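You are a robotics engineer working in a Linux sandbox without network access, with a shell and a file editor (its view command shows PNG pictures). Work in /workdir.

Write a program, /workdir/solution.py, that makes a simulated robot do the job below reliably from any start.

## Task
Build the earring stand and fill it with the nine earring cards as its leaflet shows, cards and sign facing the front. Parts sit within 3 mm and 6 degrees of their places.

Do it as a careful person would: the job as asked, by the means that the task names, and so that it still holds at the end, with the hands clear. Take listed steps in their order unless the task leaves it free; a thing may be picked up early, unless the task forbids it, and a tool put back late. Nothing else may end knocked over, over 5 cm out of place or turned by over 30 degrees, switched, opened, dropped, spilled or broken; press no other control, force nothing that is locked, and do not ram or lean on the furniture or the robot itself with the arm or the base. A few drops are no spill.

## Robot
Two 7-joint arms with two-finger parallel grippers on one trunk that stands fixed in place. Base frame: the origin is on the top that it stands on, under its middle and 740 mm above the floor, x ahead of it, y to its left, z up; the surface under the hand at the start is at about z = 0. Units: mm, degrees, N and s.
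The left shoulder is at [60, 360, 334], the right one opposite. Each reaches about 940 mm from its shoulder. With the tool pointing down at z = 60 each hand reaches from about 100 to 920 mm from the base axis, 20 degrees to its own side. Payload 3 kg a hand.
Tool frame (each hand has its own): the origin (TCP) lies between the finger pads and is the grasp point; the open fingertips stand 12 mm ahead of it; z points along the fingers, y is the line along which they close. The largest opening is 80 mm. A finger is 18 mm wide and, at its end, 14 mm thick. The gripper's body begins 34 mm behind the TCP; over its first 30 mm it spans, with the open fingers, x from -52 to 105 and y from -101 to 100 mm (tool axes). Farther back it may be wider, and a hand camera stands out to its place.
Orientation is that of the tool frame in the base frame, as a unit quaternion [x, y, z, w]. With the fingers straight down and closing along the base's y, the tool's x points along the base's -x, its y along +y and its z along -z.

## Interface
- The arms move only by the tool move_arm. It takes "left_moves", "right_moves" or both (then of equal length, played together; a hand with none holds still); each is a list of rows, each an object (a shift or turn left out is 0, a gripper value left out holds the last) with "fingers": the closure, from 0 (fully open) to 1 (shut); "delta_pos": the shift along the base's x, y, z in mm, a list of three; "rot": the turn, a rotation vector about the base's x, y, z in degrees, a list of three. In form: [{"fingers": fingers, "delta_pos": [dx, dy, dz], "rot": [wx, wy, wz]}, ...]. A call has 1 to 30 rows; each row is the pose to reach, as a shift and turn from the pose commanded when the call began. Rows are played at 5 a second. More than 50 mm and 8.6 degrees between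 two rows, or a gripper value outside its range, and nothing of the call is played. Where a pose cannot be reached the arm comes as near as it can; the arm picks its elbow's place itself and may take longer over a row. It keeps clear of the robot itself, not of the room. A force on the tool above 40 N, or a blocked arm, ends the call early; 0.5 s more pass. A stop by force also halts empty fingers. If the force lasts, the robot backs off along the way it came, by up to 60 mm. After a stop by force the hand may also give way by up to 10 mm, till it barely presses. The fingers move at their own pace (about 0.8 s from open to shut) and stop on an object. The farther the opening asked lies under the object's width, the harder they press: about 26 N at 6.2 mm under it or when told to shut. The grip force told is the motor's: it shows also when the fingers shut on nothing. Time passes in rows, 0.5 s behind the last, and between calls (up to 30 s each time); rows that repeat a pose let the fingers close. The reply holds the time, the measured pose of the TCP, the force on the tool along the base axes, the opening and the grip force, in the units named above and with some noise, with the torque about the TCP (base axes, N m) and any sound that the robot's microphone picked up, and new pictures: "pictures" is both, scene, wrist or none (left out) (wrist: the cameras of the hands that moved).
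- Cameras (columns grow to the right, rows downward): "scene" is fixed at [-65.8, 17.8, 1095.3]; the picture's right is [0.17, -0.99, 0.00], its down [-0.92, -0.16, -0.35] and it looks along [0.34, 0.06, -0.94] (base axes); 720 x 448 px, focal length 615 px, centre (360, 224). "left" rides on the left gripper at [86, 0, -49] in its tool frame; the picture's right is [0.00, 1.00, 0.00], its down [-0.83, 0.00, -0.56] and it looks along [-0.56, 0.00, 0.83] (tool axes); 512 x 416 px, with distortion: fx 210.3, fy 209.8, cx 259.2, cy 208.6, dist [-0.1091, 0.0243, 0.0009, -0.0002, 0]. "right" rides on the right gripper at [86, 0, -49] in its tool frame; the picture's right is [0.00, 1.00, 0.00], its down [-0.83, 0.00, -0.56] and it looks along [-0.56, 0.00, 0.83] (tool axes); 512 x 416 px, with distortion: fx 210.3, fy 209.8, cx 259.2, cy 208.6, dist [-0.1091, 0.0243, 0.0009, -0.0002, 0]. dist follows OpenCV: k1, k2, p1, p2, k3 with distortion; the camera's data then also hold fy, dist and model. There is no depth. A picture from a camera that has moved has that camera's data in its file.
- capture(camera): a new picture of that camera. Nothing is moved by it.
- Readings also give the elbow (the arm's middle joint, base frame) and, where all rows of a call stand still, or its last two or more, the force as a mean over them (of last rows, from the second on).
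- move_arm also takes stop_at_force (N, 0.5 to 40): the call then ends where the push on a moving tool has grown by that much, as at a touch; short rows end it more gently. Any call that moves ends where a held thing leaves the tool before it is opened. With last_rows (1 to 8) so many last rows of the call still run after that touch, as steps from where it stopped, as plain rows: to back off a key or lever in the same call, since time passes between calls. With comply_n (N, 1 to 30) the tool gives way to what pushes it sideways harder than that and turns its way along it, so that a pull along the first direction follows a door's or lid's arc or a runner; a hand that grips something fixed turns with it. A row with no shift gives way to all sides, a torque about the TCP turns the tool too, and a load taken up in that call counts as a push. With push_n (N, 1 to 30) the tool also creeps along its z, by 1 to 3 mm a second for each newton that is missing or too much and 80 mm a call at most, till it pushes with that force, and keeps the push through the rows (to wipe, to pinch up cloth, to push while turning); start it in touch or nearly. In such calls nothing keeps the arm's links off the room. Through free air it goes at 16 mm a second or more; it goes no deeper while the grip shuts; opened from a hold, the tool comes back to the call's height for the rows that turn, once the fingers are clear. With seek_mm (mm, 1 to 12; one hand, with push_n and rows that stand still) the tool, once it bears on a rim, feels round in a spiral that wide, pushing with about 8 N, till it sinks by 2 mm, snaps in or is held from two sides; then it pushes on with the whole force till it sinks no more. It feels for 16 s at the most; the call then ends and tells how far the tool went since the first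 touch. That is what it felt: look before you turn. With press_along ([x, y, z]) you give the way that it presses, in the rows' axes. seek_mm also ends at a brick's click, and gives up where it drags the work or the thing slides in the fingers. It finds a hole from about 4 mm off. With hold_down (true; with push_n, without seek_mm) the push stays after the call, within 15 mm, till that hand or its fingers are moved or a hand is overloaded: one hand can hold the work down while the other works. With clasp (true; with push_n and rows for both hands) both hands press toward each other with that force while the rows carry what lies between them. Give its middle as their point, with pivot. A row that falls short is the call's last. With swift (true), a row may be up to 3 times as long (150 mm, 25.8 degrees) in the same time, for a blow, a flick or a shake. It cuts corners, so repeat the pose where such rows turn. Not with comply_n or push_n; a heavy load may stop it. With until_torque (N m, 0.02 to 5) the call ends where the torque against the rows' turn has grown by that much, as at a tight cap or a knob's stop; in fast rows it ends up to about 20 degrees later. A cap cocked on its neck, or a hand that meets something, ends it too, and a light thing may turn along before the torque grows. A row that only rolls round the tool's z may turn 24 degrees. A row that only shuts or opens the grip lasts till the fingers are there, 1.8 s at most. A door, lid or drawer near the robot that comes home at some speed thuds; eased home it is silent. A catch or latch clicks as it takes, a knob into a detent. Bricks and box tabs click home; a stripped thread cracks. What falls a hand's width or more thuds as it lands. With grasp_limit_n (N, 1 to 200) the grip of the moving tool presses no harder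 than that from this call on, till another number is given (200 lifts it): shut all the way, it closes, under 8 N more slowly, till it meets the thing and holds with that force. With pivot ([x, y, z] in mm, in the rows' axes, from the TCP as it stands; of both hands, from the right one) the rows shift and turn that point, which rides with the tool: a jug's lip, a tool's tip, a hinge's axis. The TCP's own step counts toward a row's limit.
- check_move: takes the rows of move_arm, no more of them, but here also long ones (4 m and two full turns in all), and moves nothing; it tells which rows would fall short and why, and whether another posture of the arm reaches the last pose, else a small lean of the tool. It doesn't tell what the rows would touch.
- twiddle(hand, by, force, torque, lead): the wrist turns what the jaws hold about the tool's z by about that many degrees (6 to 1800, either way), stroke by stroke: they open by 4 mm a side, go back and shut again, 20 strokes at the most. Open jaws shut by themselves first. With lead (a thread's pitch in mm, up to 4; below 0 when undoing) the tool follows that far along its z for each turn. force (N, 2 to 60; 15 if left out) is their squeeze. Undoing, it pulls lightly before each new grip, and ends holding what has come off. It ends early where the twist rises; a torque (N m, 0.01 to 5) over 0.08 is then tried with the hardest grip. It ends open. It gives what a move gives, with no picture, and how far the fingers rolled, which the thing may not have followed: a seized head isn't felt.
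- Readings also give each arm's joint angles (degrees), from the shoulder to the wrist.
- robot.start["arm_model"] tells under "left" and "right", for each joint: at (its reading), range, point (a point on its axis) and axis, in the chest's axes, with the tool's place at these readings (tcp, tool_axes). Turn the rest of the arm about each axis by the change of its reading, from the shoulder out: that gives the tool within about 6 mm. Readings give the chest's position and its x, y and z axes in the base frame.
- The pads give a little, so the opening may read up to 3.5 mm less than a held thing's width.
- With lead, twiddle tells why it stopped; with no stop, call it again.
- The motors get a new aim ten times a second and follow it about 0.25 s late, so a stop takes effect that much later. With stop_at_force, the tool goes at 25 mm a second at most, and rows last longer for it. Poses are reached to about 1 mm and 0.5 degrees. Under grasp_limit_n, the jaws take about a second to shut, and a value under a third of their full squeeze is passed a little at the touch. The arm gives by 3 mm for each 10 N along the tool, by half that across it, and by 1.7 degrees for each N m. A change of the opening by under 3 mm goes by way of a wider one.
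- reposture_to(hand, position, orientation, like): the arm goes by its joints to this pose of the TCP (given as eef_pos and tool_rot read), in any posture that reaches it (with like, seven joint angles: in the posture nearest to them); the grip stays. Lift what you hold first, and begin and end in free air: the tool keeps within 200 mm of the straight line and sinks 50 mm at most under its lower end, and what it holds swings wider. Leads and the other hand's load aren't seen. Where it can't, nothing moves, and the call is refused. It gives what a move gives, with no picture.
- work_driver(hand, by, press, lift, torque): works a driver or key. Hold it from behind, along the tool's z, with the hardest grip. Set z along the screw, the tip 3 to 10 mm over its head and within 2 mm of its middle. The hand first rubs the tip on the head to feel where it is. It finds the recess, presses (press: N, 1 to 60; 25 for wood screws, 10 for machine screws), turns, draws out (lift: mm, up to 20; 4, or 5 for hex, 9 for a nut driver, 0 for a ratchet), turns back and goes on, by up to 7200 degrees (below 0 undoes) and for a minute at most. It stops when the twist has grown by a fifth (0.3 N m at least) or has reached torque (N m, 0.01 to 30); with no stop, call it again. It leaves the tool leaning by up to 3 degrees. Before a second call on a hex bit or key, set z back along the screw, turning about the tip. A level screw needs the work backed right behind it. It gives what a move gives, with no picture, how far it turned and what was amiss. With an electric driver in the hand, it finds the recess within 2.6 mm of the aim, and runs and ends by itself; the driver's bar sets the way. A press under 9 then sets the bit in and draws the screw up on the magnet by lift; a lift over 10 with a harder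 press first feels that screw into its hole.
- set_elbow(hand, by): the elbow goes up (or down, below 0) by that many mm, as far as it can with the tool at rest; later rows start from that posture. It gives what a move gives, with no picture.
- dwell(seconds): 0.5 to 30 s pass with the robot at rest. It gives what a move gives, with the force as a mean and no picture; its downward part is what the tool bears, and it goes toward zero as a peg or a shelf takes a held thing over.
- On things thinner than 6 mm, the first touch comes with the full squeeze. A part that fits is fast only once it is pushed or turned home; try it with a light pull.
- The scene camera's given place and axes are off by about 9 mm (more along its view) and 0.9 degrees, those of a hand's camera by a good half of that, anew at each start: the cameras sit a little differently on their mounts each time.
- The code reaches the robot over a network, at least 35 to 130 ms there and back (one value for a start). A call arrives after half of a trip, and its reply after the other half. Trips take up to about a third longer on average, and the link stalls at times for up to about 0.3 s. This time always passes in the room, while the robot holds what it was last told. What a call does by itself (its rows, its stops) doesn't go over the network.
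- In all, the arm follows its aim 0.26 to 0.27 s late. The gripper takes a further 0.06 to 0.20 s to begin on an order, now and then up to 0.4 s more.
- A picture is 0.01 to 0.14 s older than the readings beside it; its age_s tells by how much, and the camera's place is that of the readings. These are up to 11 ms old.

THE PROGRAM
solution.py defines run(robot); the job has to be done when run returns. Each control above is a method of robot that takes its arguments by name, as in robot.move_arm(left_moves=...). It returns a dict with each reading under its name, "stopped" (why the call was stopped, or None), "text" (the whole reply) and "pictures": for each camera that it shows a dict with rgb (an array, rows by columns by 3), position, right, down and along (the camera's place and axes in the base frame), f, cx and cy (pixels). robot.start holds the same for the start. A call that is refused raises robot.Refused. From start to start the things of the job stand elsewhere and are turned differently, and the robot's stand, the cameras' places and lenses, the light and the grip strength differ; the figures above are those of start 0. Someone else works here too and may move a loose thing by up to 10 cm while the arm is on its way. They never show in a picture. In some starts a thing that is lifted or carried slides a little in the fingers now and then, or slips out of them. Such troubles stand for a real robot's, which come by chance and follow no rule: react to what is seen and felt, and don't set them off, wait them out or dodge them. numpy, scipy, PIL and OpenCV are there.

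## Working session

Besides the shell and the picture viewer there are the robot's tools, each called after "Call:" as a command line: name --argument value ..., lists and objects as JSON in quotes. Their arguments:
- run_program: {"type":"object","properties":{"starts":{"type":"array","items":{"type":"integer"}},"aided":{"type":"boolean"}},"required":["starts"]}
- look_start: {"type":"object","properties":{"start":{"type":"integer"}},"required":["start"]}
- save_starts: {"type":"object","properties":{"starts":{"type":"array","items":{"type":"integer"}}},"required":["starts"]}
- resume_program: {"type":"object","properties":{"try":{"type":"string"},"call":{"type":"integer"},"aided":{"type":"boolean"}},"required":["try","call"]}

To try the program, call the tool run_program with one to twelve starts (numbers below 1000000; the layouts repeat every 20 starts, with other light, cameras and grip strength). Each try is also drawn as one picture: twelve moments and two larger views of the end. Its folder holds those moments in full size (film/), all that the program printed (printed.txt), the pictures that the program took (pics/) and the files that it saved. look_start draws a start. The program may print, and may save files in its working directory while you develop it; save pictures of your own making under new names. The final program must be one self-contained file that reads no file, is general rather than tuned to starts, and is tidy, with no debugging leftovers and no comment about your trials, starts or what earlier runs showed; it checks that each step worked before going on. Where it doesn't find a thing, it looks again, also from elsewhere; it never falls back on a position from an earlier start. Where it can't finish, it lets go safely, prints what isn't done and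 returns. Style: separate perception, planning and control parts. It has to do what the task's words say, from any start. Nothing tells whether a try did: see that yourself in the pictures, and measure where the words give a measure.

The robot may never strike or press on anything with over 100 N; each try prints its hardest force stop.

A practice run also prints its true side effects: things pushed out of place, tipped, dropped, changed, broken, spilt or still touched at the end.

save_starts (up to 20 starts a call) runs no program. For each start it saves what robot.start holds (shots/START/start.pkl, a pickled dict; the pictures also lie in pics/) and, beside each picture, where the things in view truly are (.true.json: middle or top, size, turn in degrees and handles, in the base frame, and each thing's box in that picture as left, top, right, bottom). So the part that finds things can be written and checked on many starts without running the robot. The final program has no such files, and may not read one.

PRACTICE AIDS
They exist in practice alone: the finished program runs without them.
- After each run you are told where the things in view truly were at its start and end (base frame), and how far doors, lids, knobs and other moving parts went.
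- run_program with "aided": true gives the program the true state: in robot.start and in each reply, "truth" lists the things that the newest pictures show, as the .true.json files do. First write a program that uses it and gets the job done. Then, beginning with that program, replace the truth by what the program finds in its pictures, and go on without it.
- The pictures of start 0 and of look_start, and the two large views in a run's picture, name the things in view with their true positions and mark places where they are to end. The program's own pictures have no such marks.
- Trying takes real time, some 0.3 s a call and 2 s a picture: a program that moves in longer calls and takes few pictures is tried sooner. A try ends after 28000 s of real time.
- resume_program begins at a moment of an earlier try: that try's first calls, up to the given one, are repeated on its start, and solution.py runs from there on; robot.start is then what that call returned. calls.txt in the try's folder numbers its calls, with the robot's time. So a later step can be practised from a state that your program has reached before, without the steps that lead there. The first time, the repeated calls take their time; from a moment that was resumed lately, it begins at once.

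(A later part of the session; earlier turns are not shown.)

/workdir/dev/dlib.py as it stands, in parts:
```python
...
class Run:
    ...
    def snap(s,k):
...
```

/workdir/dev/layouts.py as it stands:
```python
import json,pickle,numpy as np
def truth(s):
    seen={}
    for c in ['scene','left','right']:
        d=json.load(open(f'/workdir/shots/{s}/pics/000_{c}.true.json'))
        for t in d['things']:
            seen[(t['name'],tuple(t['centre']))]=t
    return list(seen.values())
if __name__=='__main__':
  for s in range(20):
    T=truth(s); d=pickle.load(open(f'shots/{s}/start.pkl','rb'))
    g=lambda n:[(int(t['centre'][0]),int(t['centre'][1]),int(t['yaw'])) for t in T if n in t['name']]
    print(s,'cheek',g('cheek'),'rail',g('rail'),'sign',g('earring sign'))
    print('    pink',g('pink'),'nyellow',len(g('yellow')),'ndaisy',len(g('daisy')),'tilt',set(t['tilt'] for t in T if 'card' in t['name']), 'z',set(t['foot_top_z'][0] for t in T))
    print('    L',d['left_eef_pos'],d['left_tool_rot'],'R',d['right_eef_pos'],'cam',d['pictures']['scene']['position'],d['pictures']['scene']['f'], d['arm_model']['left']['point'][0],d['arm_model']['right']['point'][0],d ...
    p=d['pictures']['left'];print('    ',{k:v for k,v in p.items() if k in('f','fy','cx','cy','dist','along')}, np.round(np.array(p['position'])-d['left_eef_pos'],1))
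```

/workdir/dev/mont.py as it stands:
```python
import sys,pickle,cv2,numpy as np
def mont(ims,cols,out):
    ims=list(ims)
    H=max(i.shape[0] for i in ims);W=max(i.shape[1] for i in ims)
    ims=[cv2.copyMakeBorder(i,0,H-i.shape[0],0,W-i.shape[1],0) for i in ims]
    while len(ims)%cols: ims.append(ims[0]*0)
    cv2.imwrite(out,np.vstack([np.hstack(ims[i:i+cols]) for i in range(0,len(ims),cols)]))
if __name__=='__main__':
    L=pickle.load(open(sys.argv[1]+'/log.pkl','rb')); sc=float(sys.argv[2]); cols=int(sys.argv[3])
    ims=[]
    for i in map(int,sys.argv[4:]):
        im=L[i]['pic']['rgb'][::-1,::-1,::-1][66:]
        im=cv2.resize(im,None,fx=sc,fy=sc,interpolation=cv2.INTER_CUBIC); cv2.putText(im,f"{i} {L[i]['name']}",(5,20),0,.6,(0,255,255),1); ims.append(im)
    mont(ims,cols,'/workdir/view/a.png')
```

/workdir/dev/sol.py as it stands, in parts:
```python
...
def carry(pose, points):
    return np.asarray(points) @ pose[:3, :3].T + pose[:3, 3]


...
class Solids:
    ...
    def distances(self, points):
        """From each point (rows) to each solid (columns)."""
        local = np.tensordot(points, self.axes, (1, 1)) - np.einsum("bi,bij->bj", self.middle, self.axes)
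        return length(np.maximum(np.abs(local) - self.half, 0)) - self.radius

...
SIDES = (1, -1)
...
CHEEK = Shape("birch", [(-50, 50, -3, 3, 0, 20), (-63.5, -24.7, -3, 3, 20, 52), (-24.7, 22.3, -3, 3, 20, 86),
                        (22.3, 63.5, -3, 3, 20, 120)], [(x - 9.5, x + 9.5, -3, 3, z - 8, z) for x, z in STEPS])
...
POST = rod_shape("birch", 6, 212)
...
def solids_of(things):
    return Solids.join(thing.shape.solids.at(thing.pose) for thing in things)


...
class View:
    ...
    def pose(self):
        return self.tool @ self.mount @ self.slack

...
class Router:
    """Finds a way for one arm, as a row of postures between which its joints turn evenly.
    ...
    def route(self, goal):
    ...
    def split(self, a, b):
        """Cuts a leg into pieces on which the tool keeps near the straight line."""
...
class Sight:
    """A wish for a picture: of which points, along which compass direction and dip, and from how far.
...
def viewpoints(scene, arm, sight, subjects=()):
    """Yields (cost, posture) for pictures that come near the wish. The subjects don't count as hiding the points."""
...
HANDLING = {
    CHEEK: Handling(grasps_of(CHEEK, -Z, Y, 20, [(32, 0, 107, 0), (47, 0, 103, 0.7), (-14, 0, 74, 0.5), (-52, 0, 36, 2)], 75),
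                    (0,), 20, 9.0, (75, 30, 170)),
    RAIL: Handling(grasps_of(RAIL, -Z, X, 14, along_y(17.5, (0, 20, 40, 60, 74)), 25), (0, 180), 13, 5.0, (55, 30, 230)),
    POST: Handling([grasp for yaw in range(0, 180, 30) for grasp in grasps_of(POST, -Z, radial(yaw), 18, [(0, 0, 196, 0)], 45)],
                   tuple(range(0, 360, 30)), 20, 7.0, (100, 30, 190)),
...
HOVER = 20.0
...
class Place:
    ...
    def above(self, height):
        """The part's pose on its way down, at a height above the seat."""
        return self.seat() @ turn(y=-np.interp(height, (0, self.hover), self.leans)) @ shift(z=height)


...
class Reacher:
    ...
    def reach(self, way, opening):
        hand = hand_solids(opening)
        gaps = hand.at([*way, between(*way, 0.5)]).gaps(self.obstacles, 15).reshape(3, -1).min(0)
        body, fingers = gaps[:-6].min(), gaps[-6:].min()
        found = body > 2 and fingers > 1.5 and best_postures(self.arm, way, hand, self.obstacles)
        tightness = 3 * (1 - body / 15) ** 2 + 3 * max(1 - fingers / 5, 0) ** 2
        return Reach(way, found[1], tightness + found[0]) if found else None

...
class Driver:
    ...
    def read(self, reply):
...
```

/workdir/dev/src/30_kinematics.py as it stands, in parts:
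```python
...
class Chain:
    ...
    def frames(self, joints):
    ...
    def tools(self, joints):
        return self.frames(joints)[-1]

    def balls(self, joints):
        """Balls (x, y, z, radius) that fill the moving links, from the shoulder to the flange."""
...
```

```bash
cd /workdir; cat > dev/ev.sh <<'E'
#!/bin/bash
# events of a batch: ev.sh 017 [starts]
n=$1; shift
for d in $( [ $# -gt 0 ] && for s in "$@"; do echo runs/${n}_start$s; done || ls -dv runs/${n}_start* ); do
echo "=== ${d##*start}: refused $(grep -c REFUSED $d/dbg.txt) noroute $(grep -c NOROUTE $d/dbg.txt) noview $(grep -c NOVIEW $d/dbg.txt) $(grep ^END $d/dbg.txt)"
awk '/^==/{p=$0; sub(/^== /,"",p); sub(/ call.*/,"",p); gsub(/card on the | rail/,"",p); n=1} /^(STOPPED|TEXT|TROUBLE|SLIP |CRASH|NOTE)/{ l=$0; sub(/ snap [0-9]+/,"",l); if(l!=last){ if(n){print "["p"]"; n=0}; print "  "$0}; last=l}' $d/dbg.txt | sed -E 's/hand out of reach, approached as far as the arm can: row [0-9]+//; s/; the commanded pose is now.*//; s/ to the place of the .* snap/ snap/' | cut -c1-${W:-150}
done
E
chmod +x dev/ev.sh; dev/ev.sh 017
```

```text
=== 3: refused 23 noroute 2 noview 0 END cpu 68 s, 91 views, 485 calls, t 788
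[middle top]
  TEXT 222 move_arm left  (row 6: the arm would meet the robot's body; short by 7.0 mm and 0.0 degrees)
[middle middle]
  TEXT 330 move_arm right  (row 3: the arm would meet the robot's body; short by 7.0 mm and 0.0 degrees)
  TROUBLE in fetch the right hand did not get through snap 12
  TEXT 346 move_arm right  (row 3: the arm would meet the robot's body; short by 6.0 mm and 0.0 degrees)
  TROUBLE in fetch the right hand did not get through snap 13
  TEXT 362 move_arm right  (row 3: the arm would meet the robot's body; short by 6.0 mm and 0.0 degrees)
  TROUBLE in fetch the right hand did not get through snap 14
  TROUBLE in fill no part snap 15
[middle bottom]
  TROUBLE in deliver the middle card on the bottom rail does not go in snap 19
=== 4: refused 35 noroute 0 noview 0 END cpu 62 s, 83 views, 500 calls, t 830
[middle bottom]
  TROUBLE in fetch no hand can bring a part snap 13
  TEXT 444 move_arm right  (row 16: the arm would meet the robot's body; short by 11.0 mm and 1.0 degrees)
  TEXT 447 move_arm right  (row 4: the arm would meet the robot's body; short by 10.0 mm and 1.0 degrees)
  TEXT 450 move_arm right  (row 23: the arm would meet the robot's body; short by 6.0 mm and 1.0 degrees)
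  TEXT 453 move_arm right  (row 4: the arm would meet the robot's body; short by 9.0 mm and 1.0 degrees)
  TEXT 456 move_arm right  (row 24: the arm would meet the robot's body; short by 6.0 mm and 1.0 degrees)
  TROUBLE in fetch no hand can bring a part snap 14
  TEXT 458 move_arm right  (row 1: the arm would meet the robot's body; short by 6.0 mm and 1.0 degrees)
  TEXT 461 move_arm right  (row 12: the arm would meet the robot's body; short by 8.0 mm and 1.0 degrees)
  TEXT 464 move_arm right  (row 4: the arm would meet the robot's body; short by 8.0 mm and 0.0 degrees)
  TEXT 467 move_arm right  (row 17: the arm would meet the robot's body; short by 7.0 mm and 1.0 degrees)
  TEXT 470 move_arm right  (row 4: the arm would meet the robot's body; short by 9.0 mm and 1.0 degrees)
  TEXT 473 move_arm right  (row 16: the arm would meet the robot's body; short by 9.0 mm and 1.0 degrees)
  TEXT 476 move_arm right  (row 3: the arm would meet the robot's body; short by 4.0 mm and 0.0 degrees)
  TEXT 479 move_arm right  (row 23: the arm would meet the robot's body; short by 8.0 mm and 1.0 degrees)
  TEXT 482 move_arm right  (row 4: the arm would meet the robot's body; short by 8.0 mm and 1.0 degrees)
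  TEXT 485 move_arm right  (row 24: the arm would meet the robot's body; short by 7.0 mm and 1.0 degrees)
  TROUBLE in fetch no hand can bring a part snap 15
  TROUBLE in fill no part snap 16
[right bottom]
  TROUBLE in deliver there is no way snap 18
=== 5: refused 0 noroute 0 noview 0 END cpu 16 s, 26 views, 114 calls, t 200
[left cheek]
  STOPPED 68 move_arm stopped in row 10 (left hand): the held thing left the tool
  TROUBLE in fetch the cheek slipped out of the fingers snap 1
  SLIP at [321.76 -244.27 53.8 ]
[right cheek]
  TROUBLE in deliver the stand is not where it was snap 3
=== 8: refused 3 noroute 6 noview 0 END cpu 63 s, 90 views, 474 calls, t 822
[top]
  STOPPED 187 move_arm stopped in row 10 (right hand): the held thing left the tool
  TROUBLE in fetch the rail slipped out of the fingers snap 8
  SLIP at [351.8 -296.64 49.5 ]
[middle middle]
  STOPPED 241 move_arm stopped in row 6 (left hand): the arm was blocked (arm near the robot's body)
=== 9: refused 1 noroute 1 noview 0 END cpu 23 s, 37 views, 187 calls, t 316
[top]
  TROUBLE in deliver there is no way snap 6
=== 10: refused 0 noroute 3 noview 0 END cpu 56 s, 79 views, 391 calls, t 691
[right middle]
  TROUBLE in deliver the right hand did not get through snap 14
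=== 16: refused 5 noroute 0 noview 0 END cpu 54 s, 68 views, 336 calls, t 585
[right top]
  TROUBLE in deliver the right card on the top rail does not go in snap 8
=== 17: refused 235 noroute 2 noview 0 END cpu 81 s, 98 views, 1008 calls, t 1487
[top]
  TROUBLE in fetch the rail has been moved snap 7
[middle middle]
  TEXT 358 move_arm right  (row 19: the arm would meet the robot's body; short by 8.0 mm and 1.0 degrees)
  TEXT 361 move_arm right  (row 12: the arm would meet the robot's body; short by 5.0 mm and 0.0 degrees)
  TEXT 365 move_arm right  (row 4: the arm would meet the robot's body; short by 4.0 mm and 0.0 degrees)
  TEXT 367 move_arm right  (row 1: the arm would meet the other arm; short by 6.0 mm and 2.0 degrees)
  TEXT 370 move_arm right  (row 12: the arm would meet the robot's body; short by 11.0 mm and 1.0 degrees)
  TEXT 373 move_arm right  (row 2: the arm would meet the other arm; short by 5.0 mm and 0.0 degrees)
  TEXT 376 move_arm right  (row 5: the arm would meet the robot's body; short by 7.0 mm and 0.0 degrees)
  TEXT 379 move_arm right  (row 20: the arm would meet the robot's body; short by 8.0 mm and 1.0 degrees)
  TROUBLE in fetch no hand can bring a part snap 14
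  TEXT 384 move_arm right  (row 17: the arm would meet the robot's body; short by 4.0 mm and 0.0 degrees)
  TEXT 387 move_arm right  (row 5: the arm would meet the robot's body; short by 9.0 mm and 0.0 degrees)
  TEXT 390 move_arm right  (row 20: the arm would meet the robot's body; short by 11.0 mm and 1.0 degrees)
  TEXT 393 move_arm right  (row 6: the arm would meet the robot's body; short by 10.0 mm and 2.0 degrees)
  TEXT 396 move_arm right  (row 4: the arm would meet the robot's body; short by 8.0 mm and 1.0 degrees)
  TEXT 409 move_arm right  (row 18: the arm would meet the robot's body; short by 9.0 mm and 1.0 degrees)
  TEXT 412 move_arm right  (row 4: the arm would meet the robot's body; short by 6.0 mm and 0.0 degrees)
  TEXT 415 move_arm right  (row 19: the arm would meet the robot's body; short by 7.0 mm and 1.0 degrees)
  TEXT 418 move_arm right  (row 6: the arm would meet the robot's body; short by 9.0 mm and 2.0 degrees)
  TEXT 421 move_arm right  (row 4: the arm would meet the robot's body; short by 5.0 mm and 1.0 degrees)
  TEXT 423 move_arm right  (row 1: the arm would meet the robot's body; short by 6.0 mm and 3.0 degrees)
  TEXT 426 move_arm right  (row 15: the arm would meet the robot's body; short by 6.0 mm and 1.0 degrees)
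  TEXT 430 move_arm right  (row 4: the arm would meet the robot's body; short by 4.0 mm and 0.0 degrees)
  TEXT 433 move_arm right  (row 12: the arm would meet the robot's body; short by 8.0 mm and 1.0 degrees)
  TEXT 437 move_arm right  (row 4: the arm would meet the robot's body; short by 4.0 mm and 0.0 degrees)
  TEXT 439 move_arm right  (row 1: the arm would meet the other arm; short by 6.0 mm and 3.0 degrees)
  TEXT 442 move_arm right  (row 12: the arm would meet the other arm; short by 5.0 mm and 1.0 degrees)
  TEXT 446 move_arm right  (row 5: the arm would meet the other arm; short by 10.0 mm and 1.0 degrees)
  TEXT 449 move_arm right  (row 11: the arm would meet the robot's body; short by 4.0 mm and 0.0 degrees)
  TEXT 453 move_arm right  (row 4: the arm would meet the robot's body; short by 8.0 mm and 0.0 degrees)
  TROUBLE in fetch no hand can bring a part snap 15
  TEXT 468 move_arm right  (row 19: the arm would meet the robot's body; short by 4.0 mm and 0.0 degrees)
  TEXT 471 move_arm right  (row 5: the arm would meet the robot's body; short by 4.0 mm and 1.0 degrees)
  TEXT 474 move_arm right  (row 4: the arm would meet the robot's body; short by 8.0 mm and 1.0 degrees)
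  TEXT 476 move_arm right  (row 1: the arm would meet the robot's body; short by 7.0 mm and 3.0 degrees)
  TEXT 479 move_arm right  (row 5: the arm would meet the robot's body; short by 3.0 mm and 1.0 degrees)
  TEXT 482 move_arm right  (row 4: the arm would meet the robot's body; short by 5.0 mm and 0.0 degrees)
  TEXT 485 move_arm right  (row 6: the arm would meet the robot's body; short by 8.0 mm and 2.0 degrees)
  TEXT 488 move_arm right  (row 4: the arm would meet the robot's body; short by 5.0 mm and 1.0 degrees)
  TEXT 502 move_arm right  (row 14: the arm would meet the other arm; short by 6.0 mm and 1.0 degrees)
  TEXT 506 move_arm right  (row 5: the arm would meet the robot's body; short by 5.0 mm and 0.0 degrees)
  TEXT 509 move_arm right  (row 12: the arm would meet the robot's body; short by 7.0 mm and 1.0 degrees)
  TEXT 513 move_arm right  (row 4: the arm would meet the robot's body; short by 4.0 mm and 0.0 degrees)
  TEXT 515 move_arm right  (row 1: the arm would meet the other arm; short by 6.0 mm and 3.0 degrees)
  TEXT 518 move_arm right  (row 12: the arm would meet the other arm; short by 5.0 mm and 1.0 degrees)
  TEXT 522 move_arm right  (row 5: the arm would meet the other arm; short by 10.0 mm and 1.0 degrees)
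  TEXT 526 move_arm right  (row 4: the arm would meet the robot's body; short by 5.0 mm and 0.0 degrees)
  TEXT 529 move_arm right  (row 19: the arm would meet the robot's body; short by 9.0 mm and 1.0 degrees)
  TEXT 533 move_arm right  (row 15: the arm would meet the robot's body; short by 5.0 mm and 1.0 degrees)
  TEXT 537 move_arm right  (row 4: the arm would meet the robot's body; short by 4.0 mm and 0.0 degrees)
  TROUBLE in fetch no hand can bring a part snap 16
  TROUBLE in fill no part snap 17
[middle bottom]
  TEXT 635 move_arm right  (row 9: the arm would meet the robot's body; short by 4.0 mm and 0.0 degrees)
  TROUBLE in fetch the right hand did not get through snap 21
  TEXT 643 move_arm right  (row 28: the arm would meet the other arm; short by 10.0 mm and 1.0 degrees)
[right bottom]
  TEXT 676 move_arm right  (row 27: the arm would meet the robot's body; short by 12.0 mm and 1.0 degrees)
  TEXT 680 move_arm right  (row 5: the arm would meet the robot's body; short by 7.0 mm and 0.0 degrees)
  TEXT 683 move_arm right  (row 21: the arm would meet the robot's body; short by 4.0 mm and 0.0 degrees)
  TEXT 686 move_arm right  (row 14: the arm would meet the robot's body; short by 9.0 mm and 1.0 degrees)
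  TEXT 690 move_arm right  (row 4: the arm would meet the robot's body; short by 6.0 mm and 0.0 degrees)
  TEXT 693 move_arm right  (row 13: the arm would meet the robot's body; short by 8.0 mm and 1.0 degrees)
  TEXT 697 move_arm right  (row 3: the arm would meet the robot's body; short by 4.0 mm and 0.0 degrees)
  TEXT 701 move_arm right  (row 4: the arm would meet the robot's body; short by 8.0 mm and 0.0 degrees)
  TEXT 704 move_arm right  (row 9: the arm would meet the robot's body; short by 7.0 mm and 1.0 degrees)
  TEXT 708 move_arm right  (row 8: the arm would meet the robot's body; short by 10.0 mm and 0.0 degrees)
  TEXT 710 move_arm right  (row 1: the arm would meet the robot's body; short by 7.0 mm and 3.0 degrees)
  TEXT 713 move_arm right  (row 16: the arm would meet the robot's body; short by 4.0 mm and 0.0 degrees)
  TEXT 717 move_arm right  (row 4: the arm would meet the robot's body; short by 6.0 mm and 0.0 degrees)
  TEXT 720 move_arm right  (row 10: the arm would meet the robot's body; short by 9.0 mm and 1.0 degrees)
  TEXT 723 move_arm right  (row 4: the arm would meet the robot's body; short by 9.0 mm and 1.0 degrees)
  TEXT 726 move_arm right  (row 13: the arm would meet the robot's body; short by 5.0 mm and 1.0 degrees)
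  TEXT 730 move_arm right  (row 4: the arm would meet the robot's body; short by 9.0 mm and 1.0 degrees)
  TEXT 733 move_arm right  (row 11: the arm would meet the robot's body; short by 3.0 mm and 0.0 degrees)
  TEXT 737 move_arm right  (row 3: the arm would meet the robot's body; short by 3.0 mm and 0.0 degrees)
  TROUBLE in fetch no hand can bring a part snap 23
  TEXT 778 move_arm right  (row 26: the arm would meet the robot's body; short by 8.0 mm and 0.0 degrees)
  TEXT 782 move_arm right  (row 5: the arm would meet the robot's body; short by 6.0 mm and 0.0 degrees)
  TEXT 785 move_arm right  (row 21: the arm would meet the robot's body; short by 7.0 mm and 1.0 degrees)
  TEXT 789 move_arm right  (row 5: the arm would meet the robot's body; short by 9.0 mm and 0.0 degrees)
  TEXT 792 move_arm right  (row 23: the arm would meet the robot's body; short by 6.0 mm and 1.0 degrees)
  TEXT 796 move_arm right  (row 10: the arm would meet the robot's body; short by 10.0 mm and 1.0 degrees)
  TEXT 799 move_arm right  (row 3: the arm would meet the robot's body; short by 5.0 mm and 1.0 degrees)
  TEXT 802 move_arm right  (row 4: the arm would meet the robot's body; short by 9.0 mm and 0.0 degrees)
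  TEXT 806 move_arm right  (row 25: the arm would meet the robot's body; short by 11.0 mm and 1.0 degrees)
  TEXT 810 move_arm right  (row 4: the arm would meet the robot's body; short by 8.0 mm and 0.0 degrees)
  TEXT 813 move_arm right  (row 11: the arm would meet the robot's body; short by 4.0 mm and 0.0 degrees)
  TEXT 817 move_arm right  (row 4: the arm would meet the robot's body; short by 9.0 mm and 0.0 degrees)
  TEXT 821 move_arm right  (row 4: the arm would meet the robot's body; short by 8.0 mm and 0.0 degrees)
  TEXT 824 move_arm right  (row 26: the arm would meet the other arm; short by 7.0 mm and 1.0 degrees)
  TEXT 828 move_arm right  (row 5: the arm would meet the robot's body; short by 7.0 mm and 0.0 degrees)
  TEXT 831 move_arm right  (row 20: the arm would meet the robot's body; short by 8.0 mm and 1.0 degrees)
  TEXT 835 move_arm right  (row 4: the arm would meet the robot's body; short by 4.0 mm and 0.0 degrees)
  TEXT 838 move_arm right  (row 21: the arm would meet the robot's body; short by 8.0 mm and 1.0 degrees)
  TROUBLE in fetch no hand can bring a part snap 24
  TEXT 840 move_arm right  (row 1: the arm would meet the robot's body; short by 7.0 mm and 1.0 degrees)
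  TEXT 843 move_arm right  (row 15: the arm would meet the other arm; short by 10.0 mm and 1.0 degrees)
  TEXT 847 move_arm right  (row 4: the arm would meet the robot's body; short by 6.0 mm and 0.0 degrees)
  TEXT 850 move_arm right  (row 13: the arm would meet the robot's body; short by 8.0 mm and 1.0 degrees)
  TEXT 854 move_arm right  (row 4: the arm would meet the robot's body; short by 6.0 mm and 0.0 degrees)
  TEXT 857 move_arm right  (row 24: the arm would meet the other arm; short by 6.0 mm and 1.0 degrees)
  TEXT 861 move_arm right  (row 1: the arm would meet the other arm; short by 7.0 mm and 0.0 degrees)
  TEXT 864 move_arm right  (row 1: the arm would meet the other arm; short by 6.0 mm and 0.0 degrees)
  TEXT 891 move_arm right  (row 17: the arm would meet the other arm; short by 8.0 mm and 1.0 degrees)
  TEXT 895 move_arm right  (row 5: the arm would meet the robot's body; short by 9.0 mm and 1.0 degrees)
  TEXT 899 move_arm right  (row 4: the arm would meet the robot's body; short by 8.0 mm and 0.0 degrees)
  TEXT 903 move_arm right  (row 24: the arm would meet the robot's body; short by 7.0 mm and 1.0 degrees)
  TEXT 909 move_arm right  (row 20: the arm would meet the robot's body; short by 5.0 mm and 0.0 degrees)
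  TEXT 912 move_arm right  (row 13: the arm would meet the other arm; short by 4.0 mm and 0.0 degrees)
  TEXT 916 move_arm right  (row 4: the arm would meet the robot's body; short by 6.0 mm and 0.0 degrees)
  TROUBLE in fetch no hand can bring a part snap 25
  TROUBLE in fill no part snap 26
=== 19: refused 0 noroute 0 noview 0 END cpu 37 s, 47 views, 235 calls, t 427
[left cheek]
  STOPPED 74 reposture_to stopped (right hand): the arm was blocked (hand on something outside)
  TEXT 74 reposture_to the right wrist leant on something, up to 40 N
  STOPPED 76 reposture_to stopped (right hand): the arm was blocked (hand on something outside)
  TEXT 76 reposture_to the right wrist leant on something, up to 45 N | hardest press of base, trunk or arm so far: 40 N
  TEXT 77 reposture_to hardest press of base, trunk or arm so far: 40 N
  STOPPED 78 reposture_to stopped (right hand): the arm was blocked (hand on something outside)
  TEXT 78 reposture_to the right wrist leant on something, up to 115 N | hardest press of base, trunk or arm so far: 107 N
  TEXT 79 reposture_to hardest press of base, trunk or arm so far: 107 N
  STOPPED 80 reposture_to stopped (right hand): the arm was blocked (hand on something outside)
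  TEXT 80 reposture_to the right wrist leant on something, up to 49 N | hardest press of base, trunk or arm so far: 107 N
  TEXT 81 reposture_to hardest press of base, trunk or arm so far: 107 N
  STOPPED 82 reposture_to stopped (right hand): the arm was blocked (hand on something outside)
  TEXT 82 reposture_to the right wrist leant on something, up to 43 N | hardest press of base, trunk or arm so far: 107 N
  TEXT 83 reposture_to hardest press of base, trunk or arm so far: 107 N
  TEXT 84 reposture_to hardest press of base, trunk or arm so far: 107 N
  TEXT 85 reposture_to hardest press of base, trunk or arm so far: 107 N
  TEXT 86 reposture_to hardest press of base, trunk or arm so far: 107 N
  TEXT 87 reposture_to hardest press of base, trunk or arm so far: 107 N
  STOPPED 88 reposture_to stopped (right hand): the arm was blocked (hand on something outside)
  TEXT 88 reposture_to the right wrist leant on something, up to 42 N | hardest press of base, trunk or arm so far: 107 N
  TEXT 89 reposture_to the right wrist leant on something, up to 15 N | hardest press of base, trunk or arm so far: 107 N
  TEXT 90 reposture_to the right wrist leant on something, up to 11 N | hardest press of base, trunk or arm so far: 107 N
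  TEXT 91 dwell the right wrist leant on something, up to 9 N | hardest press of base, trunk or arm so far: 107 N
  TEXT 94 move_arm the right wrist leant on something, up to 6 N | hardest press of base, trunk or arm so far: 107 N
  TEXT 95 move_arm the right wrist leant on something, up to 6 N | hardest press of base, trunk or arm so far: 107 N
  TEXT 96 move_arm hardest press of base, trunk or arm so far: 107 N
  TEXT 97 move_arm hardest press of base, trunk or arm so far: 107 N
  TEXT 98 move_arm hardest press of base, trunk or arm so far: 107 N
[right cheek]
  TEXT 101 reposture_to hardest press of base, trunk or arm so far: 107 N
  TEXT 102 reposture_to hardest press of base, trunk or arm so far: 107 N
  TEXT 103 move_arm hardest press of base, trunk or arm so far: 107 N
  TEXT 104 reposture_to hardest press of base, trunk or arm so far: 107 N
  TEXT 105 reposture_to hardest press of base, trunk or arm so far: 107 N
  TEXT 106 move_arm hardest press of base, trunk or arm so far: 107 N
  TEXT 108 reposture_to hardest press of base, trunk or arm so far: 107 N
  TEXT 109 reposture_to hardest press of base, trunk or arm so far: 107 N
  TEXT 110 reposture_to hardest press of base, trunk or arm so far: 107 N
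  TEXT 111 reposture_to hardest press of base, trunk or arm so far: 107 N
  TEXT 112 dwell hardest press of base, trunk or arm so far: 107 N
  TEXT 114 reposture_to hardest press of base, trunk or arm so far: 107 N
  TEXT 115 reposture_to hardest press of base, trunk or arm so far: 107 N
  TEXT 116 reposture_to hardest press of base, trunk or arm so far: 107 N
  TEXT 117 dwell hardest press of base, trunk or arm so far: 107 N
  TEXT 119 reposture_to hardest press of base, trunk or arm so far: 107 N
  TEXT 120 reposture_to hardest press of base, trunk or arm so far: 107 N
  TEXT 121 reposture_to hardest press of base, trunk or arm so far: 107 N
  TEXT 122 dwell hardest press of base, trunk or arm so far: 107 N
  TEXT 124 reposture_to hardest press of base, trunk or arm so far: 107 N
  TEXT 125 reposture_to hardest press of base, trunk or arm so far: 107 N
  TEXT 126 reposture_to hardest press of base, trunk or arm so far: 107 N
  TEXT 127 dwell hardest press of base, trunk or arm so far: 107 N
  TEXT 129 reposture_to hardest press of base, trunk or arm so far: 107 N
  TEXT 130 reposture_to hardest press of base, trunk or arm so far: 107 N
  TEXT 131 reposture_to hardest press of base, trunk or arm so far: 107 N
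  TEXT 132 dwell hardest press of base, trunk or arm so far: 107 N
  TEXT 134 reposture_to hardest press of base, trunk or arm so far: 107 N
  TEXT 135 reposture_to hardest press of base, trunk or arm so far: 107 N
  TEXT 136 reposture_to hardest press of base, trunk or arm so far: 107 N
  TEXT 137 dwell hardest press of base, trunk or arm so far: 107 N
  TROUBLE in fetch the parts block is not to be found snap 2
  TEXT 139 move_arm hardest press of base, trunk or arm so far: 107 N
  TEXT 140 reposture_to hardest press of base, trunk or arm so far: 107 N
  TEXT 141 move_arm hardest press of base, trunk or arm so far: 107 N
  TEXT 143 reposture_to hardest press of base, trunk or arm so far: 107 N
  TEXT 144 reposture_to hardest press of base, trunk or arm so far: 107 N
  TEXT 145 reposture_to hardest press of base, trunk or arm so far: 107 N
  TEXT 146 reposture_to hardest press of base, trunk or arm so far: 107 N
  TEXT 147 dwell hardest press of base, trunk or arm so far: 107 N
  TROUBLE in fetch the cheek is not where it was snap 3
  TROUBLE in fetch no hand can bring a part snap 4
  TROUBLE in fill no part snap 5
[left post]
  TEXT 149 reposture_to hardest press of base, trunk or arm so far: 107 N
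  TEXT 150 move_arm hardest press of base, trunk or arm so far: 107 N
  TEXT 151 reposture_to hardest press of base, trunk or arm so far: 107 N
  TEXT 152 reposture_to hardest press of base, trunk or arm so far: 107 N
  TEXT 153 move_arm hardest press of base, trunk or arm so far: 107 N
  TROUBLE in fetch the post has been moved snap 7
  TEXT 155 move_arm hardest press of base, trunk or arm so far: 107 N
  TEXT 156 reposture_to hardest press of base, trunk or arm so far: 107 N
  TEXT 157 move_arm hardest press of base, trunk or arm so far: 107 N
  TEXT 159 move_arm hardest press of base, trunk or arm so far: 107 N
  TEXT 160 move_arm hardest press of base, trunk or arm so far: 107 N
  TEXT 161 move_arm hardest press of base, trunk or arm so far: 107 N
  TEXT 162 move_arm hardest press of base, trunk or arm so far: 107 N
  TEXT 163 move_arm hardest press of base, trunk or arm so far: 107 N
  TEXT 164 move_arm hardest press of base, trunk or arm so far: 107 N
  TROUBLE in fetch the fingers missed the post snap 8
  TEXT 165 reposture_to hardest press of base, trunk or arm so far: 107 N
  TEXT 166 move_arm hardest press of base, trunk or arm so far: 107 N
  TEXT 168 move_arm hardest press of base, trunk or arm so far: 107 N
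  TEXT 169 move_arm hardest press of base, trunk or arm so far: 107 N
  TEXT 170 move_arm hardest press of base, trunk or arm so far: 107 N
  TEXT 171 move_arm hardest press of base, trunk or arm so far: 107 N
  TEXT 172 move_arm hardest press of base, trunk or arm so far: 107 N
  TEXT 173 reposture_to hardest press of base, trunk or arm so far: 107 N
  TEXT 174 reposture_to hardest press of base, trunk or arm so far: 107 N
  TEXT 175 dwell hardest press of base, trunk or arm so far: 107 N
  TEXT 178 move_arm hardest press of base, trunk or arm so far: 107 N
  TEXT 179 move_arm hardest press of base, trunk or arm so far: 107 N
  TEXT 180 move_arm hardest press of base, trunk or arm so far: 107 N
  TEXT 181 move_arm hardest press of base, trunk or arm so far: 107 N
  TEXT 182 move_arm hardest press of base, trunk or arm so far: 107 N
  TEXT 183 move_arm hardest press of base, trunk or arm so far: 107 N
  TEXT 184 move_arm hardest press of base, trunk or arm so far: 107 N
[right post]
  TEXT 187 reposture_to hardest press of base, trunk or arm so far: 107 N
  TEXT 188 move_arm hardest press of base, trunk or arm so far: 107 N
  TEXT 189 reposture_to hardest press of base, trunk or arm so far: 107 N
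  TEXT 190 move_arm hardest press of base, trunk or arm so far: 107 N
  TEXT 192 move_arm hardest press of base, trunk or arm so far: 107 N
  TEXT 193 move_arm hardest press of base, trunk or arm so far: 107 N
  TEXT 194 move_arm hardest press of base, trunk or arm so far: 107 N
  TEXT 195 move_arm hardest press of base, trunk or arm so far: 107 N
  TEXT 196 move_arm hardest press of base, trunk or arm so far: 107 N
  TEXT 197 reposture_to hardest press of base, trunk or arm so far: 107 N
  TEXT 198 reposture_to hardest press of base, trunk or arm so far: 107 N
  TEXT 199 dwell hardest press of base, trunk or arm so far: 107 N
  TEXT 202 move_arm hardest press of base, trunk or arm so far: 107 N
  TEXT 203 move_arm hardest press of base, trunk or arm so far: 107 N
  TEXT 204 move_arm hardest press of base, trunk or arm so far: 107 N
  TEXT 205 move_arm hardest press of base, trunk or arm so far: 107 N
  TEXT 206 move_arm hardest press of base, trunk or arm so far: 107 N
[sign]
  TEXT 209 reposture_to hardest press of base, trunk or arm so far: 107 N
  TEXT 210 reposture_to hardest press of base, trunk or arm so far: 107 N
  TEXT 211 move_arm hardest press of base, trunk or arm so far: 107 N
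  TEXT 212 reposture_to hardest press of base, trunk or arm so far: 107 N
  TEXT 213 reposture_to hardest press of base, trunk or arm so far: 107 N
  TEXT 214 reposture_to hardest press of base, trunk or arm so far: 107 N
  TEXT 215 move_arm hardest press of base, trunk or arm so far: 107 N
  TEXT 217 move_arm hardest press of base, trunk or arm so far: 107 N
  TEXT 218 move_arm hardest press of base, trunk or arm so far: 107 N
  TEXT 219 move_arm hardest press of base, trunk or arm so far: 107 N
  TEXT 220 move_arm hardest press of base, trunk or arm so far: 107 N
  TEXT 221 move_arm hardest press of base, trunk or arm so far: 107 N
  TEXT 222 reposture_to hardest press of base, trunk or arm so far: 107 N
  TEXT 223 reposture_to hardest press of base, trunk or arm so far: 107 N
  TEXT 224 reposture_to hardest press of base, trunk or arm so far: 107 N
  TEXT 225 reposture_to hardest press of base, trunk or arm so far: 107 N
  TEXT 226 dwell hardest press of base, trunk or arm so far: 107 N
  TEXT 229 move_arm hardest press of base, trunk or arm so far: 107 N
  TEXT 230 move_arm hardest press of base, trunk or arm so far: 107 N
  TEXT 231 move_arm hardest press of base, trunk or arm so far: 107 N
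  TEXT 232 move_arm hardest press of base, trunk or arm so far: 107 N
  TEXT 233 move_arm hardest press of base, trunk or arm so far: 107 N
=== 21: refused 1 noroute 5 noview 0 END cpu 32 s, 37 views, 185 calls, t 328
[top]
  TROUBLE in deliver there is no way snap 10
=== 26: refused 3 noroute 9 noview 0 END cpu 89 s, 101 views, 554 calls, t 953
[left top]
  TEXT 217 move_arm left  (row 6: the arm would meet the robot's body; short by 6.0 mm and 0.0 degrees)
=== 31: refused 15 noroute 0 noview 0 END cpu 23 s, 31 views, 162 calls, t 250
[right cheek]
  TROUBLE in fetch no hand can bring a part snap 2
  TROUBLE in fill no part snap 5
[sign]
  TROUBLE in fetch no hand can bring a part snap 9
  TROUBLE in fill no part snap 12
```

```bash
cd /workdir; cat > dev/ev.py <<'E'
import sys,glob,re,collections
n=sys.argv[1]; D=[f'runs/{n}_start{s}' for s in sys.argv[2:]] or sorted(glob.glob(f'runs/{n}_start*'),key=lambda d:int(d.split('start')[1]))
for d in D:
    L=open(d+'/dbg.txt').read().splitlines(); c=lambda k:sum(k in l for l in L)
    print('===',d.split('start')[1],'refused',c('REFUSED'),'noroute',c('NOROUTE'),'noview',c('NOVIEW'),*[l[4:] for l in L if l.startswith('END')])
    ev=collections.OrderedDict(); p='survey'
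    for l in L:
        if l.startswith('=='): p=re.sub(r'card on the | call.*','',l[3:])
        elif re.match('STOPPED|TEXT|TROUBLE|SLIP |CRASH|NOTE',l):
            l=re.sub(r'\|? ?hardest press.*|hand out of reach.*?: the arm would|; the commanded.*|; short by.*| to the place of the .*(?= snap)|stopped in row \d+ ','',l)
            if len(l.split())>3 or l.startswith(('CRASH','NOTE')): ev.setdefault((p,re.sub(r'[\d.]+','',l)),[]).append(l)
    for (p,_),v in list(ev.items())[:14]: print(f'  [{p}]',v[0][:130],f'x{len(v)}' if len(v)>1 else '')
E
rm dev/ev.sh; sed -n '/^== left cheek/,/^== right cheek/p' runs/017_start19/dbg.txt | grep -v TEXT | cut -c1-170 | head -12; sed -n '72,80p' runs/017_start19/calls.txt | tr '\n' ';'
```

```text
== left cheek call 54 t 92.5 snap 0
 plan cheek [364.43 -232.02 6. ] left grasp [-14. 0. 74.] [0.14 0. -0.99] 0.0 cost 2.0 [64. 37. 1. 105. -13. 34. 67.]
 SEEN 16 base 0.7 230 0.75; parts 1.0 207 0.95; rail 1.0 231 0.81
 fit48 parts block [16] [0.18 0.08 0. -0. 0. -0.21] agree 0.94 doubt 0.68
 glide 65 l togo [-0.55 0.33 -0. ] off [0.55 -0.33 0. ] [-0.12 -0.04 0.03] F [-0.1, 0.2, -0.3] w 25.7
 grip True 5.5 F [-0.1, -0.8, 0.0]
STOPPED 74 reposture_to stopped (right hand): the arm was blocked (hand on something outside); the commanded pose is now the measured one
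STOPPED 76 reposture_to stopped (right hand): the arm was blocked (hand on something outside); the commanded pose is now the measured one
STOPPED 78 reposture_to stopped (right hand): the arm was blocked (hand on something outside); the commanded pose is now the measured one
STOPPED 80 reposture_to stopped (right hand): the arm was blocked (hand on something outside); the commanded pose is now the measured one
STOPPED 82 reposture_to stopped (right hand): the arm was blocked (hand on something outside); the commanded pose is now the measured one
STOPPED 88 reposture_to stopped (right hand): the arm was blocked (hand on something outside); the commanded pose is now the measured one
72 131.5 s reposture_to;73 136.1 s reposture_to;74 138.1 s reposture_to;75 139.1 s reposture_to;76 141.1 s reposture_to;77 142.1 s reposture_to;78 144.4 s reposture_to;79 145.4 s reposture_to;80 147.4 s reposture_to;
```

View /workdir/runs/017_start19/film.png

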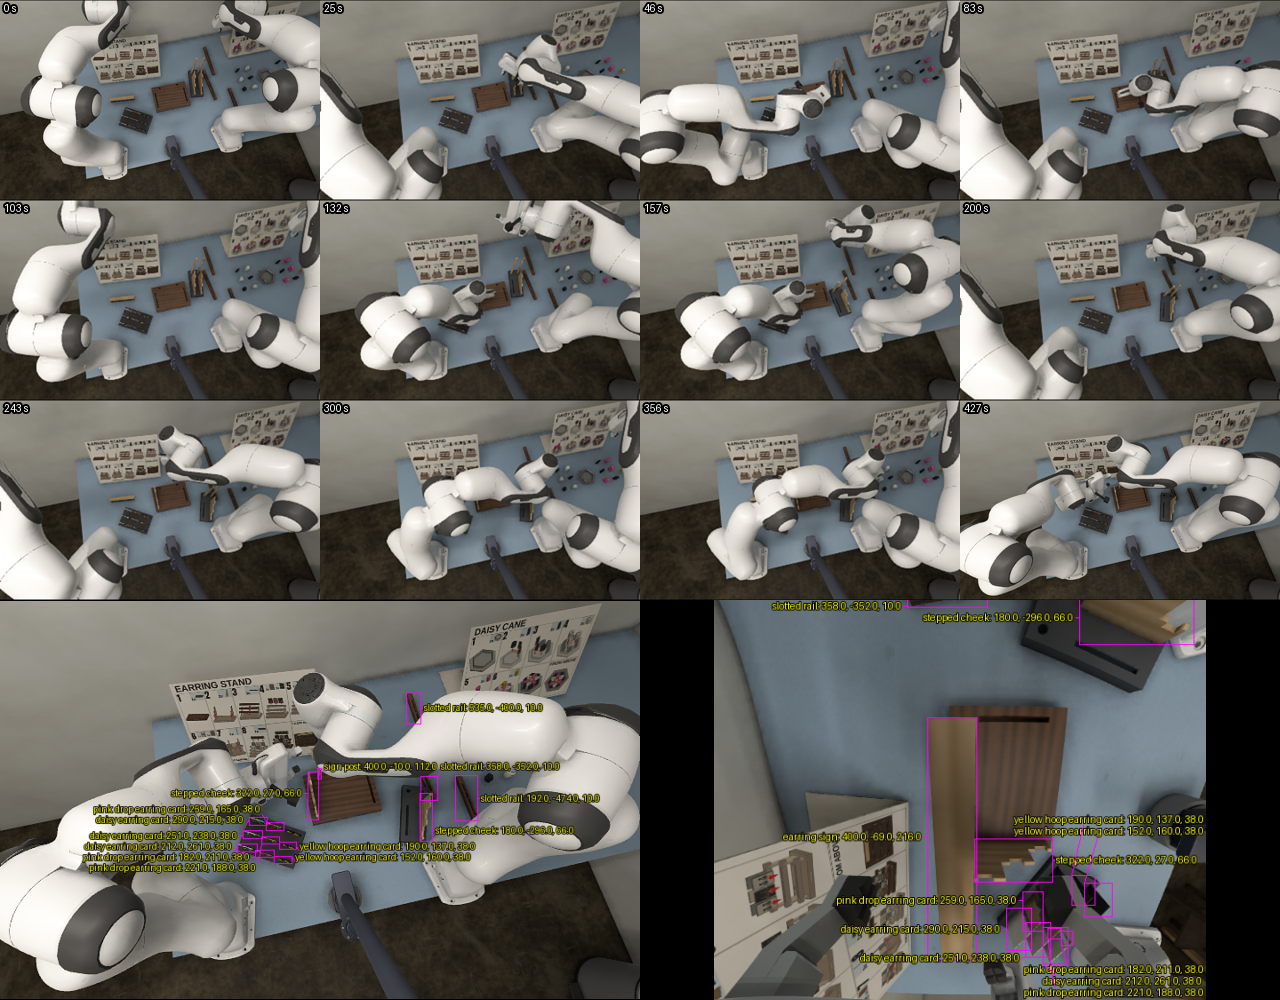

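```bash
cd /workdir; ls runs/017_start19/film; cat > dev/fr.py <<'E'
# fr.py RUN x0 y0 x1 y1 scale frames... : crops of film frames
import sys,glob,cv2
from mont import mont
n,s=sys.argv[1].split('_'); F=sorted(glob.glob('/workdir/runs/%03d_start%s/film/*.png'%(int(n),s))+glob.glob('/workdir/runs/%03d_start%s/film/*.jpg'%(int(n),s))); x0,y0,x1,y1=map(int,sys.argv[2:6]); c=float(sys.argv[6])
mont([cv2.resize(cv2.imread(F[int(k)])[y0:y1,x0:x1],None,fx=c,fy=c,interpolation=cv2.INTER_CUBIC) for k in sys.argv[7:]],3,'/workdir/view/a.png')
E
dev/py dev/fr.py 17_19 340 60 560 290 1.8 4 5 6
```

```text
00_0s.png
01_25s.png
02_46s.png
03_83s.png
04_103s.png
05_132s.png
06_157s.png
07_200s.png
08_243s.png
09_300s.png
10_356s.png
11_427s.png
```

View /workdir/view/a.png

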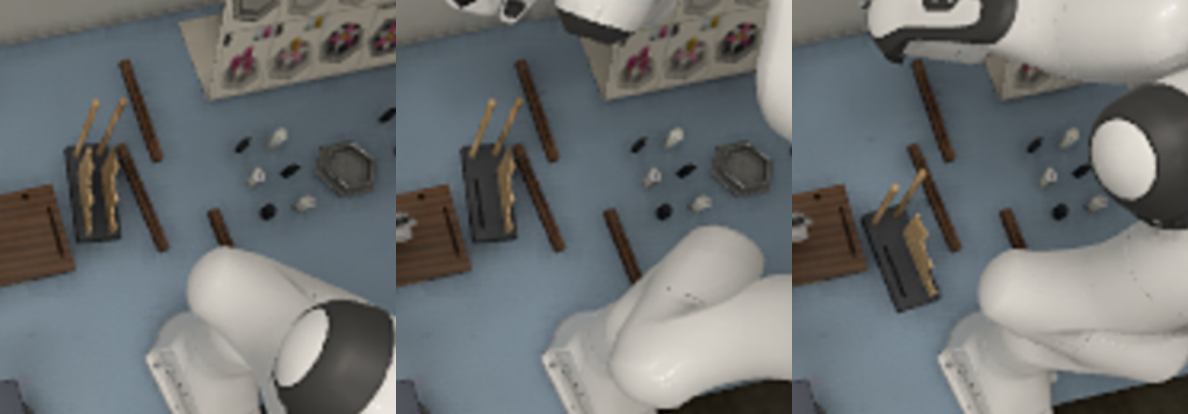

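```bash
cd /workdir; dev/py - <<'E'
from dlib import *
r=Run('17_19'); sc,pl,p=r.snap(0); s1,_,_=r.snap(1); L=sc.arms['left']; Rr=sc.arms['right']
for k in('joints','tool','aim'): setattr(L,k,getattr(s1.arms['left'],k))
print('final view posture',s1.arms['right'].joints)
posts=[t for t in sc.things if t.shape is POST]; print([t.pose[:3,3] for t in posts])
def near(J):
    b=Rr.chain.balls(J); d=solids_of(posts).distances(b[...,:3].reshape(-1,3)).min(1).reshape(len(b),-1)-b[...,3]; return d
d=near(s1.arms['right'].joints); print(d.round(), Rr.chain.balls(s1.arms['right'].joints)[0,-6:])
Rr.joints=Rr.parked; Rr.tool=Rr.chain.tools(Rr.joints)[0]
az,dip,dist=HANDLING[CHEEK].sight; foot=CHEEK.corners[::2]*.85
pts=np.concatenate([carry(p.above(h),foot) for h in (p.hover-HOVER+3,p.hover+15)])
for c,j in itertools.islice(heapq.merge(*(viewpoints(sc,Rr,Sight(pts,s*az,dip,dist,20)) for s in SIDES),key=lambda o:o[0]),3):
    rt=Router(sc,Rr).route(j); print(round(c,1),j.round(),near(j).min().round(),near(j).argmin(),[near(np.linspace(a,b,30)).min().round() for a,b in zip([Rr.joints]+rt,rt)] if rt else None)
E
```

```text
final view posture [ 17.1   5.2   3.2 164.  105.2  58.8 -25.5]
[array([ 463.46, -245.92,    6.  ]), array([ 457.34, -289.5 ,    6.  ])]
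[[341. 357. 350. 404. 450. 444. 459. 342. 268. 239. 187. 190. 122. 165. 103.  52.  82.  74.  75.]] [[ 236.76 -274.17  266.39   55.  ]
 [ 307.34 -268.28  279.32   55.  ]
 [ 377.92 -262.38  292.25   55.  ]
 [ 324.31 -339.38  219.11   52.  ]
 [ 324.9  -290.62  193.67   52.  ]
 [ 325.39 -250.73  172.85   56.  ]]
4.8 [ 24. -15.  -5. 165.  74.  51. -35.] 55.0 18 [np.float64(70.0), np.float64(55.0)]
5.0 [  25.  -23.    5.  166.   71.   42. -123.] 95.0 18 [np.float64(95.0)]
5.1 [ 45.  22. -16. 132.  66.  65. -45.] 27.0 13 [np.float64(221.0), np.float64(26.0)]
```

```bash
cd /workdir; cat > solution.py <<'E'
def run(robot):
    s=robot.start
    print(s['t'],s['right_joint angles'],s['right_eef_pos'],s['stopped'])
    r=robot.capture(camera='scene')
    print([(t['name'],t['centre'],t['yaw']) for t in r['truth'] if 'block' in t['name']])
E
```

```text
(no output)
```

Call:
resume_program --try "017_start19" --call 73 --aided true

```text
start 19: the program ran to its end; ended at 136 s after 1 calls; force stops 0; side effects: ds cheek0 is still touched; ds post0 is still touched; picture: runs/018_start19/film.png
truly, at the start (base frame, mm): stepped cheek middle [365.0, -232.0, 66.0], turned -98.0 degrees; sign post middle [464.0, -246.0, 112.0], turned -98.0 degrees; stepped cheek middle [359.0, -275.0, 66.0], turned -98.0 degrees; sign post middle [458.0, -290.0, 112.0], turned -98.0 degrees; slotted rail middle [358.0, -348.0, 10.0], turned 5.0 degrees; slotted rail middle [192.0, -474.0, 10.0], turned -177.0 degrees; slotted rail middle [535.0, -400.0, 10.0], turned 1.0 degrees; earring sign middle [382.0, 246.0, 18.0], turned -96.0 degrees; pink drop earring card middle [182.0, 211.0, 38.0], turned -121.0 degrees; daisy earring card middle [212.0, 261.0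, 38.0], turned -121.0 degrees; pink drop earring card middle [221.0, 188.0, 38.0], turned -121.0 degrees; daisy earring card middle [251.0, 238.0, 38.0], turned -121.0 degrees; yellow hoop earring card middle [152.0, 160.0, 38.0], turned -121.0 degrees; daisy earring card middle [290.0, 215.0, 38.0], turned -121.0 degrees; yellow hoop earring card middle [190.0, 137.0, 38.0], turned -121.0 degrees; pink drop earring card middle [259.0, 164.0, 38.0], turned -121.0 degrees
truly, at the end (base frame, mm): stepped cheek middle [321.0, 28.0, 106.0], turned -90.0 degrees; sign post middle [328.0, -226.0, 112.0], turned -94.0 degrees; stepped cheek middle [239.0, -274.0, 66.0], turned -85.0 degrees; sign post middle [338.0, -266.0, 112.0], turned -85.0 degrees; slotted rail middle [358.0, -348.0, 10.0], turned 5.0 degrees; slotted rail middle [192.0, -474.0, 10.0], turned -177.0 degrees; slotted rail middle [535.0, -400.0, 10.0], turned 1.0 degrees; pink drop earring card middle [182.0, 211.0, 38.0], turned -121.0 degrees; daisy earring card middle [212.0, 261.0, 38.0], turned -121.0 degrees; pink drop earring card middle [221.0, 188.0, 38.0], turned -121.0 degrees; daisy earring card middle [251.0, 238.0, 38.0], turned -121.0 degrees; yellow hoop earring card middle [152.0, 160.0, 38.0], turned -121.0 degrees; yellow hoop earring card middle [190.0, 137.0, 38.0], turned -121.0 degrees; pink drop earring card middle [259.0, 164.0, 38.0], turned -121.0 degrees; yellow hoop earring card middle [229.0, 114.0, 38.0], turned -121.0 degrees; earring stand base middle [330.0, -70.0, 13.0], turned -90.0 degrees
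136.1 [-80.0, 56.9, 86.9, 166.2, -25.3, 14.2, 37.5] [357.2, -100.5, 197.2] None
[('card block', [224.0, 186.0, 8.0], -121.0), ('parts block', [260.0, -250.0, 13.0], -85.0)]
```

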